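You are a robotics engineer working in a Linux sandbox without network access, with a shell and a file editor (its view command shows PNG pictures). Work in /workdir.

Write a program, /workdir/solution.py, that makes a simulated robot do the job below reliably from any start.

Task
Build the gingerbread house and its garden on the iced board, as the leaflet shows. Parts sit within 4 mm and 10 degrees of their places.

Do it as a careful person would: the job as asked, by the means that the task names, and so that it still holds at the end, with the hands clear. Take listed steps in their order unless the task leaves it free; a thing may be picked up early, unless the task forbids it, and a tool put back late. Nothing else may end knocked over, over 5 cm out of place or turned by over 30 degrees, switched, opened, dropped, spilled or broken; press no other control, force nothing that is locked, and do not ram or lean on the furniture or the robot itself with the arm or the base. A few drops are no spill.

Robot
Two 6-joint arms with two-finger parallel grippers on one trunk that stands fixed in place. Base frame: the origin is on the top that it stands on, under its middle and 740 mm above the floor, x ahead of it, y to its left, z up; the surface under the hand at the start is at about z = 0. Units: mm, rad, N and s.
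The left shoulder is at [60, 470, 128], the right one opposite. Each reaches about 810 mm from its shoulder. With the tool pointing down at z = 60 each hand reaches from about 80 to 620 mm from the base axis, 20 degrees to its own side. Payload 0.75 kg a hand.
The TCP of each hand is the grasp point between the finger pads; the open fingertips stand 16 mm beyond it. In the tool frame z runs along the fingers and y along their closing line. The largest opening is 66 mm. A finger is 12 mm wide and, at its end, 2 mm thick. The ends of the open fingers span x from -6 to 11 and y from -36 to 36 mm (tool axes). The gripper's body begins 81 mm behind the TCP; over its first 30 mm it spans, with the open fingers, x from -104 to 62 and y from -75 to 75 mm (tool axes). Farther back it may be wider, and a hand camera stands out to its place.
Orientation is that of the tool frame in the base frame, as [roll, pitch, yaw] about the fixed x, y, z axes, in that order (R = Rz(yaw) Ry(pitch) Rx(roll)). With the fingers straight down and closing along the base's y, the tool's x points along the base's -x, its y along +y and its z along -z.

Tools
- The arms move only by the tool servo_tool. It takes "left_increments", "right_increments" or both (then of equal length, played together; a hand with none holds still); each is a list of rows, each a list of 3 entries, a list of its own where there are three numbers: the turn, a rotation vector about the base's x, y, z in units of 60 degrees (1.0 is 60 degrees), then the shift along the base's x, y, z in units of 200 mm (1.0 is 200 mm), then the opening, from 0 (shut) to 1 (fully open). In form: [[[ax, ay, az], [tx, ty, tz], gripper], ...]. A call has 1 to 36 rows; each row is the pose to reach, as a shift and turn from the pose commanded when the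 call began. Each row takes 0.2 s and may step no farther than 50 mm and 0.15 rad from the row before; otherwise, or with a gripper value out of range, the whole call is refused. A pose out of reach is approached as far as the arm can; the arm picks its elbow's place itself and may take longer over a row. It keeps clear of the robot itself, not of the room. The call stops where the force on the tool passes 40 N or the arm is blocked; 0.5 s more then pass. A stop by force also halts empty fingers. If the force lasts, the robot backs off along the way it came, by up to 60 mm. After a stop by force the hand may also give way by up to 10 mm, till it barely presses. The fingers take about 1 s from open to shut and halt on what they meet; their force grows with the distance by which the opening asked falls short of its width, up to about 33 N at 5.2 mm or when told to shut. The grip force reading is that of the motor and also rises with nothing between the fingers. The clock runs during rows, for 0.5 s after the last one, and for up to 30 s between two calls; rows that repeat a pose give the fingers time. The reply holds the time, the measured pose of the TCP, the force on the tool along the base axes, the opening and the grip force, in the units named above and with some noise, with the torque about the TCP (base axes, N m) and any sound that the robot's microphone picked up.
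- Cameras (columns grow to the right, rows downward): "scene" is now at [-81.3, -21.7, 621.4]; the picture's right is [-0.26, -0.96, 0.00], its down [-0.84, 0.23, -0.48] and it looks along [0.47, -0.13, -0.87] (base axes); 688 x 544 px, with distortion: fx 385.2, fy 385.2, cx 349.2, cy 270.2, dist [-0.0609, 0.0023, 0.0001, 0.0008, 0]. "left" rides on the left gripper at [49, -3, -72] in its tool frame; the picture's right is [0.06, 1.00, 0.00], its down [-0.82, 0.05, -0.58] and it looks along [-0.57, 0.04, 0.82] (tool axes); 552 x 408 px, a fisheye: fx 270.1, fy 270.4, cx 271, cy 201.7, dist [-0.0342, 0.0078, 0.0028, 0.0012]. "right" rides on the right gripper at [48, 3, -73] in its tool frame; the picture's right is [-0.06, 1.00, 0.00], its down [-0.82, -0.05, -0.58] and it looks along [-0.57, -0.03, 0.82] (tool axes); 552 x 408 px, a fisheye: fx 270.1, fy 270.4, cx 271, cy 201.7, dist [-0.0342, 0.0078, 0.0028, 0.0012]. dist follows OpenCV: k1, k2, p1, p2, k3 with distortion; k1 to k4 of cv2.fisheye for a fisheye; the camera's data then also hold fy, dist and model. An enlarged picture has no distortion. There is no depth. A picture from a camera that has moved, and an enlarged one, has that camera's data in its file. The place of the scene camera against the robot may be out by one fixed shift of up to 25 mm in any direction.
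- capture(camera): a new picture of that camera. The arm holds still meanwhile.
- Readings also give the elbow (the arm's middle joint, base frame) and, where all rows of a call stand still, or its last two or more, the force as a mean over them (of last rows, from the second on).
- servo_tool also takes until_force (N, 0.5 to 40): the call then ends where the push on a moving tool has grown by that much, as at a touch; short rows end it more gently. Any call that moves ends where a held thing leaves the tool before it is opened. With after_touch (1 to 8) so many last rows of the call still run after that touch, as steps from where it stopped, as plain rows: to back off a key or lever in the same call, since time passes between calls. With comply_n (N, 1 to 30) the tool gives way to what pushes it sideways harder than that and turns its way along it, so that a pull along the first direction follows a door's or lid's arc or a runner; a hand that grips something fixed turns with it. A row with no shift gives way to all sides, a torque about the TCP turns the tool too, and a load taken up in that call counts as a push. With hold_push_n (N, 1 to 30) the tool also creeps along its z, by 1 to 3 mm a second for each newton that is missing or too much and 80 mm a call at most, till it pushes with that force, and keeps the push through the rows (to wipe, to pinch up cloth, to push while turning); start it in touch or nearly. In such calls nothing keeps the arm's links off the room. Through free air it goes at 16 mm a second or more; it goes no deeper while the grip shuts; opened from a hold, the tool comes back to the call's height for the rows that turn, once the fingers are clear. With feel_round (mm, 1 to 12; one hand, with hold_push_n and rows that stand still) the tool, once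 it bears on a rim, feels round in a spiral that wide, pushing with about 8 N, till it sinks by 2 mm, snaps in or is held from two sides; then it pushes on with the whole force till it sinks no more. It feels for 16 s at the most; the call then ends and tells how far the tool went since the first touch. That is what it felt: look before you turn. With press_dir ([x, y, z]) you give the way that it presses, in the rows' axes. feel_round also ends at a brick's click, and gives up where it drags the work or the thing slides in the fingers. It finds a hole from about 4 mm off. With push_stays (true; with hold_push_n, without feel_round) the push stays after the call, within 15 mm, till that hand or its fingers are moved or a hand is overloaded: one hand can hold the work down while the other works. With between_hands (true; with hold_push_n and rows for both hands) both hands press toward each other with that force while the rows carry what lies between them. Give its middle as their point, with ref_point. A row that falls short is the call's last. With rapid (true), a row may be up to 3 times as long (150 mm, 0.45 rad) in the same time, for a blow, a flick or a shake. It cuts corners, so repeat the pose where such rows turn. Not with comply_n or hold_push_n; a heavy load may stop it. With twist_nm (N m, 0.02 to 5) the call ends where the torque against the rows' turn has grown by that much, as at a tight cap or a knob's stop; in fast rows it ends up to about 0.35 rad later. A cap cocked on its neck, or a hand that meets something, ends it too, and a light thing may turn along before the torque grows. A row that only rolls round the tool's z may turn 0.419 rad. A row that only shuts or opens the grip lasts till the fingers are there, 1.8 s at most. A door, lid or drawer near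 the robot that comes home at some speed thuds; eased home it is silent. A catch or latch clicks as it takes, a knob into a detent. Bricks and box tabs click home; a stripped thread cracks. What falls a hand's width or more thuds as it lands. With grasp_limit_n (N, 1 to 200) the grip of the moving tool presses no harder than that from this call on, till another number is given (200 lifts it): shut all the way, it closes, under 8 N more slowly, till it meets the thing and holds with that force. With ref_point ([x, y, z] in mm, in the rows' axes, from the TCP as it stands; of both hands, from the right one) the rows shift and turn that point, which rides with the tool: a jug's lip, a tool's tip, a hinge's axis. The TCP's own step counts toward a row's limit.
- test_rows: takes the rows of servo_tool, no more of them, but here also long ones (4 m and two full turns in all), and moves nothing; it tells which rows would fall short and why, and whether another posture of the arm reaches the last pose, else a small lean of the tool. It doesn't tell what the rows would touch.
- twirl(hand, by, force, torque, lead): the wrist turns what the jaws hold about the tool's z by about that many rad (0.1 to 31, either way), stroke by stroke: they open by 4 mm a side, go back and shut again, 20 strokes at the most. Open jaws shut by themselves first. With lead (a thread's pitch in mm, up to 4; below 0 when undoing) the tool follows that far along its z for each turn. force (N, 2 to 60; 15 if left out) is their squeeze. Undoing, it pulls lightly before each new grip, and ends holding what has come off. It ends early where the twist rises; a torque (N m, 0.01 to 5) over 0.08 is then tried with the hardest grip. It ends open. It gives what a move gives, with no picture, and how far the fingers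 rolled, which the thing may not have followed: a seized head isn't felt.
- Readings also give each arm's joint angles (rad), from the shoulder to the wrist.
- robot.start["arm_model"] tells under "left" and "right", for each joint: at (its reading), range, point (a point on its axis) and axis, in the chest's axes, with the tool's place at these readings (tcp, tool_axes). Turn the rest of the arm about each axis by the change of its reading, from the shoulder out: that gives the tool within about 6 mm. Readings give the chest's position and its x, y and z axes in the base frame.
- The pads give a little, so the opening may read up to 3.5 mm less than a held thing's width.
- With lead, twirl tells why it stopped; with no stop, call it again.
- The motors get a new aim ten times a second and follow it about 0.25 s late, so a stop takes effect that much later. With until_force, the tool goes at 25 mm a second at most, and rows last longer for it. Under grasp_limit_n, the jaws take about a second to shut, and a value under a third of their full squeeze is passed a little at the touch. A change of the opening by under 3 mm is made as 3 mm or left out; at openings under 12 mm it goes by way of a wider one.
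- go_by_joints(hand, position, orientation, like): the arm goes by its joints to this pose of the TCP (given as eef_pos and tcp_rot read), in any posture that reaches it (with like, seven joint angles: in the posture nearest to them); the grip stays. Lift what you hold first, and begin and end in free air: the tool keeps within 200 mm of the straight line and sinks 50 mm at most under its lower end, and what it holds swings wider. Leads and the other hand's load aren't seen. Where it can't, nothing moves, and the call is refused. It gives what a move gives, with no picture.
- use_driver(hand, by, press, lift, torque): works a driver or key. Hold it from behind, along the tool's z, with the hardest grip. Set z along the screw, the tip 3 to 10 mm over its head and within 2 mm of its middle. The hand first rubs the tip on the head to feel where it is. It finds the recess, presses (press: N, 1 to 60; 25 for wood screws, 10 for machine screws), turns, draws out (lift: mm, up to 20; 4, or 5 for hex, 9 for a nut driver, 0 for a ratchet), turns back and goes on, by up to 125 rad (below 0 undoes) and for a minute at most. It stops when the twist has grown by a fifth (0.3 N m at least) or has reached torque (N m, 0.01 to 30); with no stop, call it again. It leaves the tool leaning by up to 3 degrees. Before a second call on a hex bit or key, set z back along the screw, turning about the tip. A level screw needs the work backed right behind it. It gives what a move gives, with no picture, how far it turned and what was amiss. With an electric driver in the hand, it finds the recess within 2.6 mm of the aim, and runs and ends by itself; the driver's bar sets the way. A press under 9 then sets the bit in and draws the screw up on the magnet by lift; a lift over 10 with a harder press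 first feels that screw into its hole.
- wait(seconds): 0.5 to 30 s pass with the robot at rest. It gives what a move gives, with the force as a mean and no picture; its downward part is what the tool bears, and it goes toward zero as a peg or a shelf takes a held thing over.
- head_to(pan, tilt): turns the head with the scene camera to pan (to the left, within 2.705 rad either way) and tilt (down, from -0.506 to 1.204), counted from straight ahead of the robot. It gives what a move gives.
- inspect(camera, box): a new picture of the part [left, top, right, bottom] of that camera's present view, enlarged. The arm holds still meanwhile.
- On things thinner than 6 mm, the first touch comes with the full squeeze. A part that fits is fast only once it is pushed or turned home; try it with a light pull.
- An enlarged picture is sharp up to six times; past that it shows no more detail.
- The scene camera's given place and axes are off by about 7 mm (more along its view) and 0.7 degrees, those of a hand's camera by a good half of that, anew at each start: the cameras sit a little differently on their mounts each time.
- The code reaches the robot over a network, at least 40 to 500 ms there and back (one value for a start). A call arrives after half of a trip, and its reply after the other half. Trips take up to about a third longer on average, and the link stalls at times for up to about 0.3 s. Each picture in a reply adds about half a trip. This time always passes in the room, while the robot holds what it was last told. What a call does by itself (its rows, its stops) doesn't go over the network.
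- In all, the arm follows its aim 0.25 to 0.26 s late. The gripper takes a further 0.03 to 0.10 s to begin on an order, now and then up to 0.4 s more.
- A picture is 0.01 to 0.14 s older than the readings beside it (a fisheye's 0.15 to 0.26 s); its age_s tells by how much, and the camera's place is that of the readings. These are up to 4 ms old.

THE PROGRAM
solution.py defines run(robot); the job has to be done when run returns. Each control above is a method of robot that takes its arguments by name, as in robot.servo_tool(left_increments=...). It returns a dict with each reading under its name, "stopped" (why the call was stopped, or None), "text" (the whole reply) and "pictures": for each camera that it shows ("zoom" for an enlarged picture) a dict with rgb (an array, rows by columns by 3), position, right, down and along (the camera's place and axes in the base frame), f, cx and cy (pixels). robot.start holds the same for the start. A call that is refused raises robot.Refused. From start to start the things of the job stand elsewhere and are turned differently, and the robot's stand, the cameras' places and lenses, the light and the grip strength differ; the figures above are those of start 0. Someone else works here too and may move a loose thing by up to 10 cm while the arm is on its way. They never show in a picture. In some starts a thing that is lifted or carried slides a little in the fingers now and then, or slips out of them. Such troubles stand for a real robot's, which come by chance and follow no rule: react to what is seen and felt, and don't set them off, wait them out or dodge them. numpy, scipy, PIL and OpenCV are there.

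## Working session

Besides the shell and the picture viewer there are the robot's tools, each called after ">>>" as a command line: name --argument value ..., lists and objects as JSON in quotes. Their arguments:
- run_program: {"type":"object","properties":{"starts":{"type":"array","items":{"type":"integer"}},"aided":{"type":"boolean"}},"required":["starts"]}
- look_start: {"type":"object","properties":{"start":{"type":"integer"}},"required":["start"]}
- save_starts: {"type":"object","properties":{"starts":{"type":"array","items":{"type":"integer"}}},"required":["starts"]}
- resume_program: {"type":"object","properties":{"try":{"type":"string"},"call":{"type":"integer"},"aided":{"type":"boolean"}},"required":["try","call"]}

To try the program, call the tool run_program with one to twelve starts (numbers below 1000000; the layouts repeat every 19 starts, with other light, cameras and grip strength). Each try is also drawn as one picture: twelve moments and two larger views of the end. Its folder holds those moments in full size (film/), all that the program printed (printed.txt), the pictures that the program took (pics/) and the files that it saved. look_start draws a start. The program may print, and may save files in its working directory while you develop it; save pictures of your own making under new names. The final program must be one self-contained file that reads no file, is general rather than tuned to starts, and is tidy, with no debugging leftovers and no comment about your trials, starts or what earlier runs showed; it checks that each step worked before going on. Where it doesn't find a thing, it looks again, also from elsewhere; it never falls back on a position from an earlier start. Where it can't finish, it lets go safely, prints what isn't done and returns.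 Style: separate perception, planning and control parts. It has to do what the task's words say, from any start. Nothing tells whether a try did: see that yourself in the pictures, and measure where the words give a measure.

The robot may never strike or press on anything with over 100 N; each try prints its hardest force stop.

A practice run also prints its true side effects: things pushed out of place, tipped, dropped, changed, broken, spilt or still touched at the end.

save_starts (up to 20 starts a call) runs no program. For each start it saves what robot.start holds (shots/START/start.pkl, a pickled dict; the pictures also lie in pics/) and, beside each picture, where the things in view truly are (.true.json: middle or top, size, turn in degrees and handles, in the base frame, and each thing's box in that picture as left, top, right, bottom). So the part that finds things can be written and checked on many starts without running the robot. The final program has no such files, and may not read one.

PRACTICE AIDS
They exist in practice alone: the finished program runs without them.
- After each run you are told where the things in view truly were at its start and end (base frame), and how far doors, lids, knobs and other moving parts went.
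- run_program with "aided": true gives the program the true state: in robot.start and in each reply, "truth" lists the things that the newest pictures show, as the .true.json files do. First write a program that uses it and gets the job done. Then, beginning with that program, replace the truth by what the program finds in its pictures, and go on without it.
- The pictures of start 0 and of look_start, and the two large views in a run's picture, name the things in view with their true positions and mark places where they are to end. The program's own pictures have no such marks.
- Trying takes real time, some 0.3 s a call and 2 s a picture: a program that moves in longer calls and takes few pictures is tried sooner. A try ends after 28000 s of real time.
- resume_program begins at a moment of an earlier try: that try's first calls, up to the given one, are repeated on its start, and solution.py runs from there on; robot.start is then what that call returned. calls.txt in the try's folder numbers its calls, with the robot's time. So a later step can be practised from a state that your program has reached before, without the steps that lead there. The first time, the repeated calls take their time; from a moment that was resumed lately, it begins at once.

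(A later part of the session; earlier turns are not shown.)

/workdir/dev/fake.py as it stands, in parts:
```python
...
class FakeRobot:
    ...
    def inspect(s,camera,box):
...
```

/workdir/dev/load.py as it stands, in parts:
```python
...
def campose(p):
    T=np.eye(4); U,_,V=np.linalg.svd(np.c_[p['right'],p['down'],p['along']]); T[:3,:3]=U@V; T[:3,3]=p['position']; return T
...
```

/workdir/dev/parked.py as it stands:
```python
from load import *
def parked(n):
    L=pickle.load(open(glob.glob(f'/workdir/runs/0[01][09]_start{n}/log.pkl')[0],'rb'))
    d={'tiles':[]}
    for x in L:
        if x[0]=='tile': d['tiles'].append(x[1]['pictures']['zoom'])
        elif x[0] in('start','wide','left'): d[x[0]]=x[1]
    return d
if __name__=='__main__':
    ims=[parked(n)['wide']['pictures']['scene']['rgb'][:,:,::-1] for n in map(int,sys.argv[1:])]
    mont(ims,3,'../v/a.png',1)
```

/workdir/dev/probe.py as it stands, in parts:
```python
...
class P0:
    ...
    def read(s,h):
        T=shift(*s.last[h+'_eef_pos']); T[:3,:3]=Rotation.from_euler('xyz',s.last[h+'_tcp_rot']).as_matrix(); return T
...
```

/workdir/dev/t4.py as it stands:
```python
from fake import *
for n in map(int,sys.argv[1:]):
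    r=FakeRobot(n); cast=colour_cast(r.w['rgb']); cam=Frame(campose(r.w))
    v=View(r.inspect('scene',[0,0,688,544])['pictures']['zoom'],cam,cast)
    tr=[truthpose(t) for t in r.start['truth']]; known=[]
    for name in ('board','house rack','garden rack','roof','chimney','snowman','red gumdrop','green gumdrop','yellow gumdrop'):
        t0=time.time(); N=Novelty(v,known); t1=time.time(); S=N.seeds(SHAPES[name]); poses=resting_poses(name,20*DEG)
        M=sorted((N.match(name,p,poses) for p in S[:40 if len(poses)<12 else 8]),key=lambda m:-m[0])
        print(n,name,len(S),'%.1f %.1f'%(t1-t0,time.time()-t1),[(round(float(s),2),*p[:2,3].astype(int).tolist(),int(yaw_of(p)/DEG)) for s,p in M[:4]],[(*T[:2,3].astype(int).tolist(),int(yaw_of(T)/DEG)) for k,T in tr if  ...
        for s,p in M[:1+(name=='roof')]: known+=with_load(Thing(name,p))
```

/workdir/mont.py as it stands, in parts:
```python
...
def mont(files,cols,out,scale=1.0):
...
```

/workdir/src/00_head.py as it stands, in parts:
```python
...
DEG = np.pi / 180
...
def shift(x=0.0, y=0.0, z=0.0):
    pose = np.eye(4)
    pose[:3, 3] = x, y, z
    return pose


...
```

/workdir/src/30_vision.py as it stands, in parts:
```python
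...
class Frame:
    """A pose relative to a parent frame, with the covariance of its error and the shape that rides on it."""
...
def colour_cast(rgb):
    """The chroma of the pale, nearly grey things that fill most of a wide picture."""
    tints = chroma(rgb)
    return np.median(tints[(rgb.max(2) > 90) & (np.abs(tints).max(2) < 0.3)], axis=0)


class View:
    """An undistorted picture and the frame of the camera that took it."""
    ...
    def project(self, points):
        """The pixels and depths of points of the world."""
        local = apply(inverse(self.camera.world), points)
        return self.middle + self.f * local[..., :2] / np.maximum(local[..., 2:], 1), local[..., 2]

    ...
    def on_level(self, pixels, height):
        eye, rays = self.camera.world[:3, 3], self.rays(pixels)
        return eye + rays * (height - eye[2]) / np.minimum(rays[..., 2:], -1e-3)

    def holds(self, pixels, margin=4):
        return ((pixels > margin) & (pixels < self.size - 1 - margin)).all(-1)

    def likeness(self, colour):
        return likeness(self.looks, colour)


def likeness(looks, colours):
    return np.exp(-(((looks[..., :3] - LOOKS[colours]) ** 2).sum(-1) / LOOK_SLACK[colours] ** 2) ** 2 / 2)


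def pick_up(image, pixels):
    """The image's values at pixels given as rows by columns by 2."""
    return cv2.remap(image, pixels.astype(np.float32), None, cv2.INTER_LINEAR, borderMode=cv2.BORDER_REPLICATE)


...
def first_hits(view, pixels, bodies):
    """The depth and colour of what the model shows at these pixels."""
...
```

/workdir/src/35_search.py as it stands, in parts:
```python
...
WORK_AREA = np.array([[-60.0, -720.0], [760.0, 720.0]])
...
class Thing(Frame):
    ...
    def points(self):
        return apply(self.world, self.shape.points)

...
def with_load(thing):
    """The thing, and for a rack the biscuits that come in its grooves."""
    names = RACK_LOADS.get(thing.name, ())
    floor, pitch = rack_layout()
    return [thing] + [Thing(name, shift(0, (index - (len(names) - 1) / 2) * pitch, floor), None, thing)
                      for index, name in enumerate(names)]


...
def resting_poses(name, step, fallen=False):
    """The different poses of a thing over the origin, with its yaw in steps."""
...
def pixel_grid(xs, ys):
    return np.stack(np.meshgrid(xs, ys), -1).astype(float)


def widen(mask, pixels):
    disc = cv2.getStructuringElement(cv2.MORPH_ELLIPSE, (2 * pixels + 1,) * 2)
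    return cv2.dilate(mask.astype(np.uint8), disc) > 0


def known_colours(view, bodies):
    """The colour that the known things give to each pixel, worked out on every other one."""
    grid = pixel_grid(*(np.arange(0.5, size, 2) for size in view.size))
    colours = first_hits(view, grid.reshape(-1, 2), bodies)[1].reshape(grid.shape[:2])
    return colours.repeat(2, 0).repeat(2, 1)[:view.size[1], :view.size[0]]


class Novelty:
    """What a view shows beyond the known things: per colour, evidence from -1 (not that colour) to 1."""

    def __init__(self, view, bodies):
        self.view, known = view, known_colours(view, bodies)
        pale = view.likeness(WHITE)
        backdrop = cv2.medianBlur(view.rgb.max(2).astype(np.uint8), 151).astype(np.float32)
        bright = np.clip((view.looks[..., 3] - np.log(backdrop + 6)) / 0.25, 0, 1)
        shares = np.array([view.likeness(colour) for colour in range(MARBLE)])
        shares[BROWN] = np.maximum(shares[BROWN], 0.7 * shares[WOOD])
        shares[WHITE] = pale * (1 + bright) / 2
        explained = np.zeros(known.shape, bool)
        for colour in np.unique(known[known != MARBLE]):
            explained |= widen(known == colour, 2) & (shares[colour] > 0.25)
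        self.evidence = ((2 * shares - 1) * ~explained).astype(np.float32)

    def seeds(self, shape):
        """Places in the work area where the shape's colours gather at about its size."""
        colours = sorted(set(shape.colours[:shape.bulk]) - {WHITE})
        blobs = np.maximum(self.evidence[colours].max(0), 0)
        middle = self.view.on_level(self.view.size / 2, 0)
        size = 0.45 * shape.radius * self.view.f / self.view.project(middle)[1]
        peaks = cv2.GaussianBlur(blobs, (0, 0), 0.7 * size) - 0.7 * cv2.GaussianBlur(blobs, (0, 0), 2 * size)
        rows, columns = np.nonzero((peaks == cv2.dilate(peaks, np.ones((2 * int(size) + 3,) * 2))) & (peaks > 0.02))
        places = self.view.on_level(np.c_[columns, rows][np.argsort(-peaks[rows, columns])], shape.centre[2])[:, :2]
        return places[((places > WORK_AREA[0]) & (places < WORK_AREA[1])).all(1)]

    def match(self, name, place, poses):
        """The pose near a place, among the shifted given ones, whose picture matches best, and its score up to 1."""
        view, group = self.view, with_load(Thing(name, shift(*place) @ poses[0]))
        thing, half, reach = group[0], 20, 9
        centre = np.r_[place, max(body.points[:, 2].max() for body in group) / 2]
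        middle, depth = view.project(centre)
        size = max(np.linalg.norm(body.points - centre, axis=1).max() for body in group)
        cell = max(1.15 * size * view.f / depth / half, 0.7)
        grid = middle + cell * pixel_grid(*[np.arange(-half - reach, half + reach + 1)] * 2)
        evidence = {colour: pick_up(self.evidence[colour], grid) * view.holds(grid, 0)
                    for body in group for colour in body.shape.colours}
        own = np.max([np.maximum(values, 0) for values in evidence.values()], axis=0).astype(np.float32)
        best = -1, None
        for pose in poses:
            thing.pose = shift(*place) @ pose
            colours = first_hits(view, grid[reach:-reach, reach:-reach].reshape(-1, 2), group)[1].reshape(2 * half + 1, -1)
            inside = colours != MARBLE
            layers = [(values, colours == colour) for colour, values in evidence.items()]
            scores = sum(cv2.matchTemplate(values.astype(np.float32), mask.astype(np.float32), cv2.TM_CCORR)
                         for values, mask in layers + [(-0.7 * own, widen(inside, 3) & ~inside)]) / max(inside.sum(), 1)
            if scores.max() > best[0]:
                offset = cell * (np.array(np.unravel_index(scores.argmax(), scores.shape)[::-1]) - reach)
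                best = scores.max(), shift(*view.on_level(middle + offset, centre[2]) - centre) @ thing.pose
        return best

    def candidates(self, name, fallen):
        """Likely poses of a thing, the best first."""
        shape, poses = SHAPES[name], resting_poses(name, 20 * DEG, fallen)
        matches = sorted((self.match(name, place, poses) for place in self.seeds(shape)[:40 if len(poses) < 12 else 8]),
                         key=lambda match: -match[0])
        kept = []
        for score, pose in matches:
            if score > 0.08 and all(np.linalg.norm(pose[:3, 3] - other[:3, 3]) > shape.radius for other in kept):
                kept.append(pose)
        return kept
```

```bash
cd /workdir; python3 - <<'E'
p='src/35_search.py'; s=open(p).read()
s=s[:s.index("class Novelty:")]+'''class Novelty:
    """What a view shows beyond the known things, as looks in which the bare top is zero and white is below it."""

    LOOKS = LOOKS - np.outer(np.arange(len(LOOKS)) == WHITE, (0, 0, 0.3)).astype(np.float32)

    def __init__(self, view, bodies):
        self.view, known = view, known_colours(view, bodies)
        backdrop = cv2.medianBlur(view.rgb.max(2).astype(np.uint8), 121).astype(np.float32)
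        self.looks = view.looks[..., :3].copy()
        self.looks[..., 2] -= np.clip(view.looks[..., 3] - np.log(backdrop + 6) - 0.08, 0, 0.3) * view.likeness(WHITE)
        self.near_known = widen(known != MARBLE, 3)
        self.looks[self.near_known, 2] = np.maximum(self.looks[self.near_known, 2], 0)
        for colour in np.unique(known[known != MARBLE]):
            near, look = widen(known == colour, 3), self.LOOKS[colour]
            share = np.clip(self.looks[near] @ look / (look @ look), 0, 1.45)
            misses = np.linalg.norm(self.looks[near] - share[:, None] * look, axis=1)
            self.looks[near] *= misses[:, None] > 0.1 + 0.15 * share * np.linalg.norm(look)

    def seeds(self, shape):
        """Places in the work area where the shape's colours gather at about its size."""
        blobs = np.max([np.maximum(1 - np.linalg.norm(self.looks - look, axis=2) / np.linalg.norm(look), 0)
                        for look in self.LOOKS[np.unique(shape.colours[:shape.bulk])]], axis=0)
        middle = self.view.on_level(self.view.size / 2, 0)
        size = 0.45 * shape.radius * self.view.f / self.view.project(middle)[1]
        peaks = cv2.GaussianBlur(blobs, (0, 0), 0.7 * size) - 0.7 * cv2.GaussianBlur(blobs, (0, 0), 2 * size)
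        rows, columns = np.nonzero((peaks == cv2.dilate(peaks, np.ones((2 * int(size) + 3,) * 2))) & (peaks > 0.02))
        places = self.view.on_level(np.c_[columns, rows][np.argsort(-peaks[rows, columns])], shape.centre[2])[:, :2]
        return places[((places > WORK_AREA[0]) & (places < WORK_AREA[1])).all(1)]

    def match(self, name, place, poses):
        """The pose near a place, among the shifted given ones, whose picture matches best, and its score up to 1."""
        view, group = self.view, with_load(Thing(name, shift(*place) @ poses[0]))
        thing, half, reach = group[0], 24, 11
        centre = np.r_[place, max(body.points[:, 2].max() for body in group) / 2]
        middle, depth = view.project(centre)
        size = max(np.linalg.norm(body.points - centre, axis=1).max() for body in group)
        cell = 1.2 * size * view.f / depth / half
        grid = middle + cell * pixel_grid(*[np.arange(-half - reach, half + reach + 1)] * 2)
        blur = np.hypot(1.2 / cell, 0.8)
        patch = cv2.GaussianBlur(pick_up(self.looks, grid) * view.holds(grid, 0)[..., None], (0, 0), 0.8)
        power, pixels, best = (patch ** 2).sum(2), grid[reach:-reach, reach:-reach].reshape(-1, 2), (0, thing.pose)
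        for pose in poses:
            thing.pose = shift(*place) @ pose
            colours = first_hits(view, pixels, group)[1].reshape(2 * half + 1, -1)
            drawn = cv2.GaussianBlur(self.LOOKS[colours], (0, 0), blur)
            window = widen(colours != MARBLE, 2 + int(blur)).astype(np.float32)
            scores = (2 * cv2.matchTemplate(patch, drawn, cv2.TM_CCORR)
                      / (cv2.matchTemplate(power, window, cv2.TM_CCORR) + (drawn ** 2).sum() + 1e-3))
            if scores.max() > best[0]:
                offset = cell * (np.array(np.unravel_index(scores.argmax(), scores.shape)[::-1]) - reach)
                best = scores.max(), shift(*view.on_level(middle + offset, centre[2]) - centre) @ thing.pose
        return best

    def candidates(self, name, fallen):
        """Likely poses of a thing, the best first."""
        shape, poses = SHAPES[name], resting_poses(name, 20 * DEG, fallen)
        seeds = self.seeds(shape)[:max(600 // len(poses), 4) if shape.radius < 40 else 8]
        kept = []
        for score, pose in sorted((self.match(name, place, poses) for place in seeds), key=lambda match: -match[0]):
            if score > 0.45 and all(np.linalg.norm(pose[:3, 3] - other[:3, 3]) > shape.radius for other in kept):
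                kept.append(pose)
        return kept
'''
open(p,'w').write(s)
E
cd dev; sed -i 's/S\[:40 if len(poses)<12 else 8\]/S[:600\/\/len(poses) if SHAPES[name].radius<40 else 8]/; s/print(n,name,len(S),.%.1f %.1f.%(t1-t0,time.time()-t1),/print(n,name,len(S),"%.1f"%(time.time()-t0),/' t4.py; python3 t4.py 0 7 13
```

```text
0 board 12 0.9 [(0.74, 335, -112, -100), (0.3, 725, 460, 20), (0.1, 221, -740, 180), (0.09, 85, 641, -160)] [(342, -131, 87)]Traceback (most recent call last):
  File "/workdir/dev/t4.py", line 7, in <module>
    t0=time.time(); N=Novelty(v,known); t1=time.time(); S=N.seeds(SHAPES[name]); poses=resting_poses(name,20*DEG)
                      ~~~~~~~^^^^^^^^^
  File "/workdir/src/35_search.py", line 101, in __init__
    self.looks[near] *= misses[:, None] > 0.1 + 0.15 * share * np.linalg.norm(look)
ValueError: operands could not be broadcast together with shapes (6539,3) (6539,6539) (6539,3) 
```

```bash
cd /workdir; sed -i 's/self.looks\[near\] \*= misses\[:, None\] > 0.1 + 0.15 \* share \* np.linalg.norm(look)/self.looks[near] *= (misses > 0.1 + 0.15 * share * np.linalg.norm(look))[:, None]/' src/35_search.py; cd dev; python3 t4.py 0 7 13
```

```text
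0 board 12 0.8 [(0.74, 335, -112, -100), (0.3, 725, 460, 20), (0.1, 221, -740, 180), (0.09, 85, 641, -160)] [(342, -131, 87)]
0 house rack 8 0.6 [(0.92, 402, 108, -100), (0.77, 315, 96, -80), (0.69, 334, -586, -120), (0.68, 356, -306, -59)] []
0 garden rack 7 0.6 [(0.91, 376, -308, -100), (0.78, 341, -630, 40), (0.65, 237, 96, 59), (0.63, 192, 200, -160)] []
0 roof 22 0.3 [(0.9, 250, 93, 80), (0.86, 183, 250, 100), (0.84, 417, -699, 80), (0.78, 285, -590, 80)] [(263, 96, -104), (193, 260, -89)]
0 chimney 115 1.3 [(0.88, 298, -613, 119), (0.86, -37, 55, 100), (0.86, -36, -56, 100), (0.77, -45, 81, 100)] [(97, 31, 159)]
0 snowman 125 0.4 [(0.85, 134, -238, 0), (0.68, 83, -337, 0), (0.67, 76, 339, 0), (0.64, 214, 397, 0)] [(138, -251, -139)]
0 red gumdrop 106 0.3 [(0.99, 570, 355, 0), (0.98, 171, -77, 0), (0.96, 207, -507, 0), (0.95, 614, 569, 0)] [(212, -531, -11), (179, -83, -99)]
0 green gumdrop 22 0.1 [(0.99, 55, -309, 0), (0.97, 396, -381, 0), (0.78, 637, 39, 0), (0.43, 460, -473, 0)] []
0 yellow gumdrop 63 0.2 [(0.95, 247, -281, 0), (0.92, 460, -473, 0), (0.9, 393, -536, 0), (0.88, 464, -580, 0)] []
7 board 11 0.8 [(0.8, 362, 17, -100), (0.37, 742, 669, 20), (0.22, 684, -575, -120), (0.15, -77, -670, 180)] [(369, 20, -93)]
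7 house rack 13 0.6 [(0.94, 344, 272, -80), (0.67, 334, -207, -59), (0.67, 344, -468, -120), (0.64, 395, -575, -20)] []
7 garden rack 12 0.6 [(0.92, 358, -204, -100), (0.76, 345, -503, 40), (0.75, 350, -508, 40), (0.69, 101, 130, 20)] []
7 roof 22 0.3 [(0.86, 425, -572, 100), (0.85, 124, 94, 0), (0.83, 70, 243, 140), (0.8, 288, -462, 80)] [(130, 97, -4), (76, 247, -31)]
7 chimney 113 1.2 [(0.94, 255, 454, 20), (0.84, -46, 71, 40), (0.83, -51, -63, 80), (0.82, 308, -481, 160)] [(266, 457, 19)]
7 snowman 136 0.4 [(0.86, 108, -42, 0), (0.68, -28, 24, 0), (0.67, 384, -484, 0), (0.64, 76, 350, 0)] [(114, -42, -115)]
7 red gumdrop 104 0.3 [(0.99, 592, 530, 0), (0.98, 212, -129, 0), (0.97, 327, -333, 0), (0.95, 70, 247, 0)] [(217, -131, 85), (331, -337, -45)]
7 green gumdrop 30 0.1 [(0.99, 215, 4, 0), (0.97, 287, -374, 0), (0.74, 444, -631, 0), (0.72, 654, 224, 0)] []
7 yellow gumdrop 79 0.3 [(0.92, 553, -301, 0), (0.9, 550, -233, 0), (0.88, 476, -444, 0), (0.87, 401, -409, 0)] []
13 board 12 0.8 [(0.78, 381, 58, 0), (0.23, 712, 671, -140), (0.15, 657, -509, -120), (0.12, -71, 654, -20)] [(372, 70, -91)]
13 house rack 12 0.6 [(0.93, 345, 283, -100), (0.66, 371, -130, -80), (0.65, 380, -518, -20), (0.64, 329, -414, -120)] []
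13 garden rack 10 0.7 [(0.88, 396, -127, -100), (0.75, 335, -451, 40), (0.74, 330, -443, 40), (0.64, 244, 389, -140)] []
13 roof 23 0.3 [(0.86, 79, 139, 140), (0.86, 221, 431, 40), (0.82, 408, -510, 100), (0.76, 274, -403, 80)] [(88, 149, -49), (241, 457, -136)]
13 chimney 121 1.3 [(0.95, 463, 402, 119), (0.87, -43, 62, 100), (0.86, -44, -54, 100), (0.84, 295, -423, 160)] [(496, 427, -62)]
13 snowman 133 0.4 [(0.86, 560, -205, 0), (0.73, -28, -27, 0), (0.72, 452, 653, 0), (0.7, -41, -384, 0)] [(592, -213, -75)]
13 red gumdrop 108 0.3 [(0.99, 154, 45, 0), (0.98, 199, -31, 0), (0.98, 562, 545, 0), (0.94, 406, 605, 0)] [(167, 49, 136), (214, -31, 139)]
13 green gumdrop 35 0.2 [(0.98, 165, -86, 0), (0.98, 346, -228, 0), (0.78, 426, -559, 0), (0.77, 624, 245, 0)] []
13 yellow gumdrop 74 0.3 [(0.95, 341, -286, 0), (0.94, 446, -190, 0), (0.87, 433, -420, 0), (0.86, 456, -388, 0)] []
```

```bash
cd /workdir/dev; cat > t5.py <<'E'
from fake import *
from scipy import ndimage
ims=[]
for n in map(int,sys.argv[1:]):
    r=FakeRobot(n); cast=colour_cast(r.w['rgb']); cam=Frame(campose(r.w))
    v=View(r.inspect('scene',[0,0,688,544])['pictures']['zoom'],cam,cast)
    L=v.looks[...,3]; t=np.linalg.norm(cv2.GaussianBlur(v.looks[...,:2],(0,0),.8),axis=2)
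    k=np.ones((5,5),np.uint8); busy=cv2.dilate(L,k)-cv2.erode(L,k)
    im=np.dstack([(busy>.3)*255,(t>.14)*255,(v.looks[...,2]>.25)*255]).astype(np.uint8)
    im=(0.5*im+0.5*v.rgb[...,::-1]).astype(np.uint8)
    ims.append(im[:430])
mont(ims,3,'../v/a.png',1)
E
python3 t5.py 0 3 7 13 9 11
```

```text
(no output)
```

View /workdir/v/a.png

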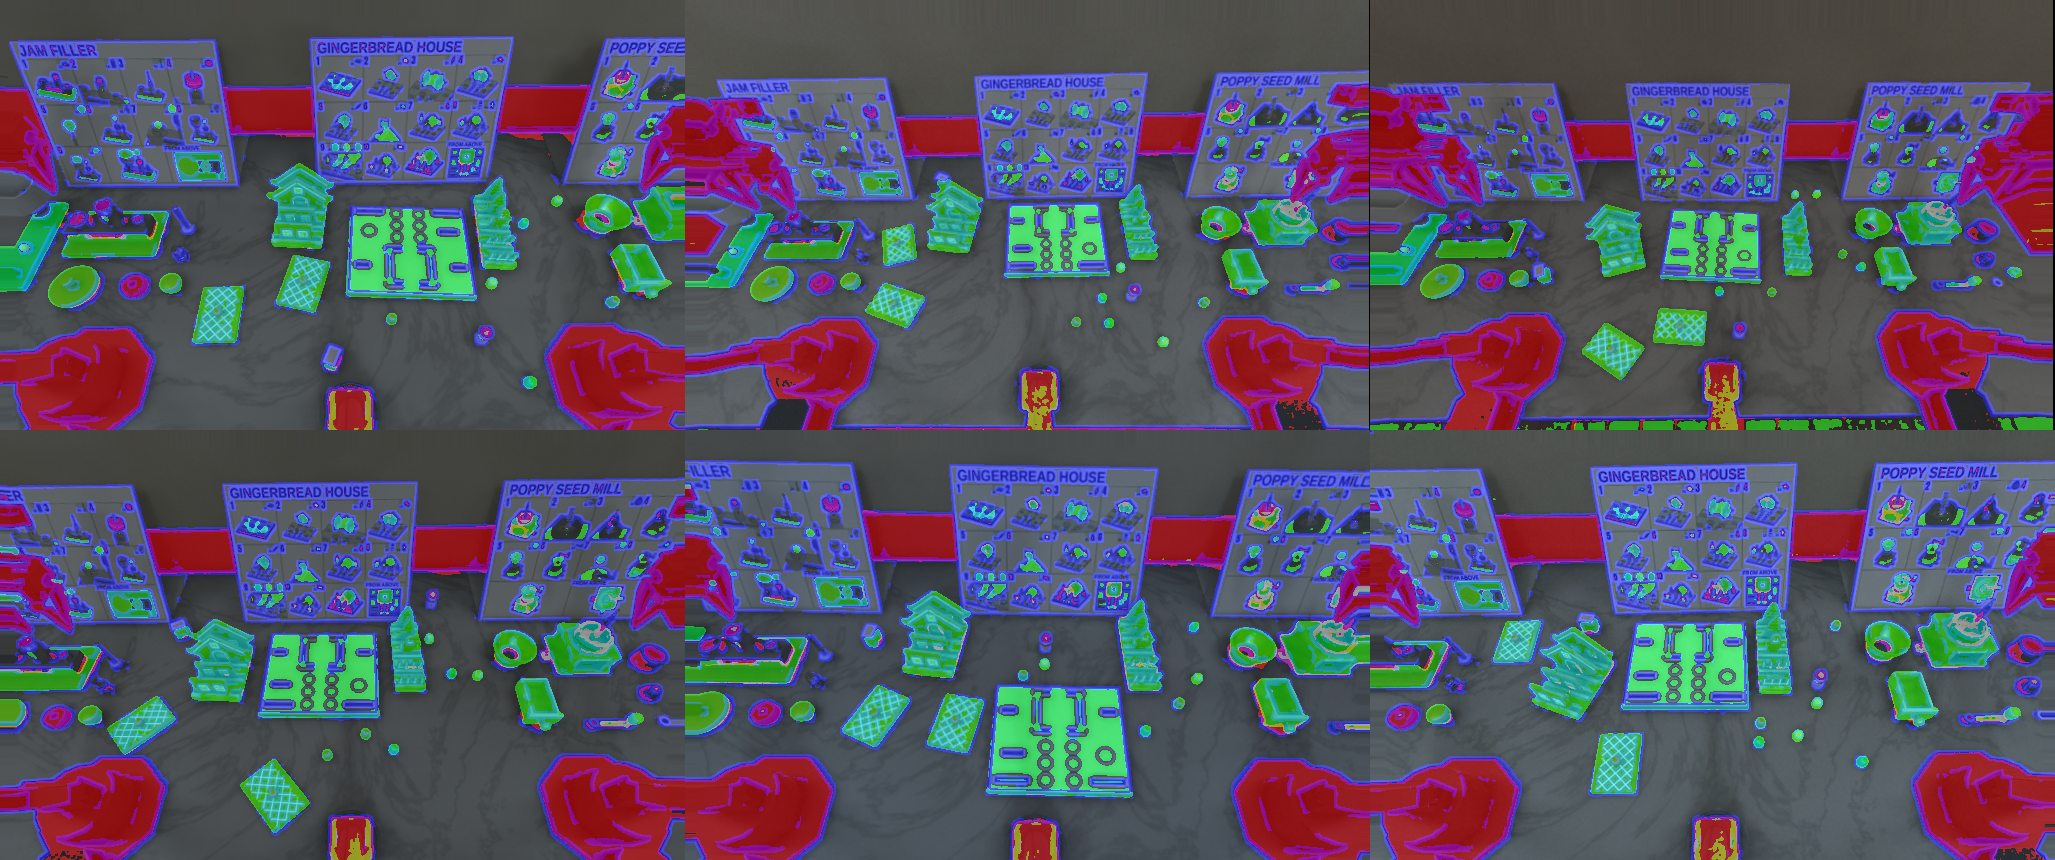

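```bash
cd /workdir/dev; cat > t5.py <<'E'
from fake import *
def backdrop(view):
    grid=pixel_grid(*(np.arange(s) for s in view.size)); u,v=np.moveaxis(grid/view.size-.5,-1,0)
    terms=np.stack([u**0,u,v,u*u,u*v,v*v],-1); places=view.on_level(grid,0)[...,:2]
    top=((places>(20,-720))&(places<(560,720))).all(-1)&(view.likeness(MARBLE)>.9)
    light=view.looks[...,3]; level=np.median(light[top])
    for slack in (.4,.25,.15):
        sure=top&(abs(light-level)<slack); A=terms[sure][::7]
        level=terms@np.linalg.solve(A.T@A+np.diag([1e-3,1,1,1,1,1]),A.T@light[sure][::7])
    return level
ims=[]
for n in map(int,sys.argv[1:]):
    r=FakeRobot(n); cast=colour_cast(r.w['rgb']); cam=Frame(campose(r.w))
    v=View(r.inspect('scene',[0,0,688,544])['pictures']['zoom'],cam,cast)
    d=cv2.GaussianBlur(v.looks[...,3]-backdrop(v),(0,0),1)
    im=np.dstack([(d>.12)*255,(d>.2)*255,(d<-.35)*255]).astype(np.uint8)
    im=(0.5*im+0.5*v.rgb[...,::-1]).astype(np.uint8)
    ims.append(im[:430])
mont(ims,3,'../v/a.png',.9)
E
python3 t5.py 0 3 7 13 9 11 2 16 18
```

```text
(no output)
```

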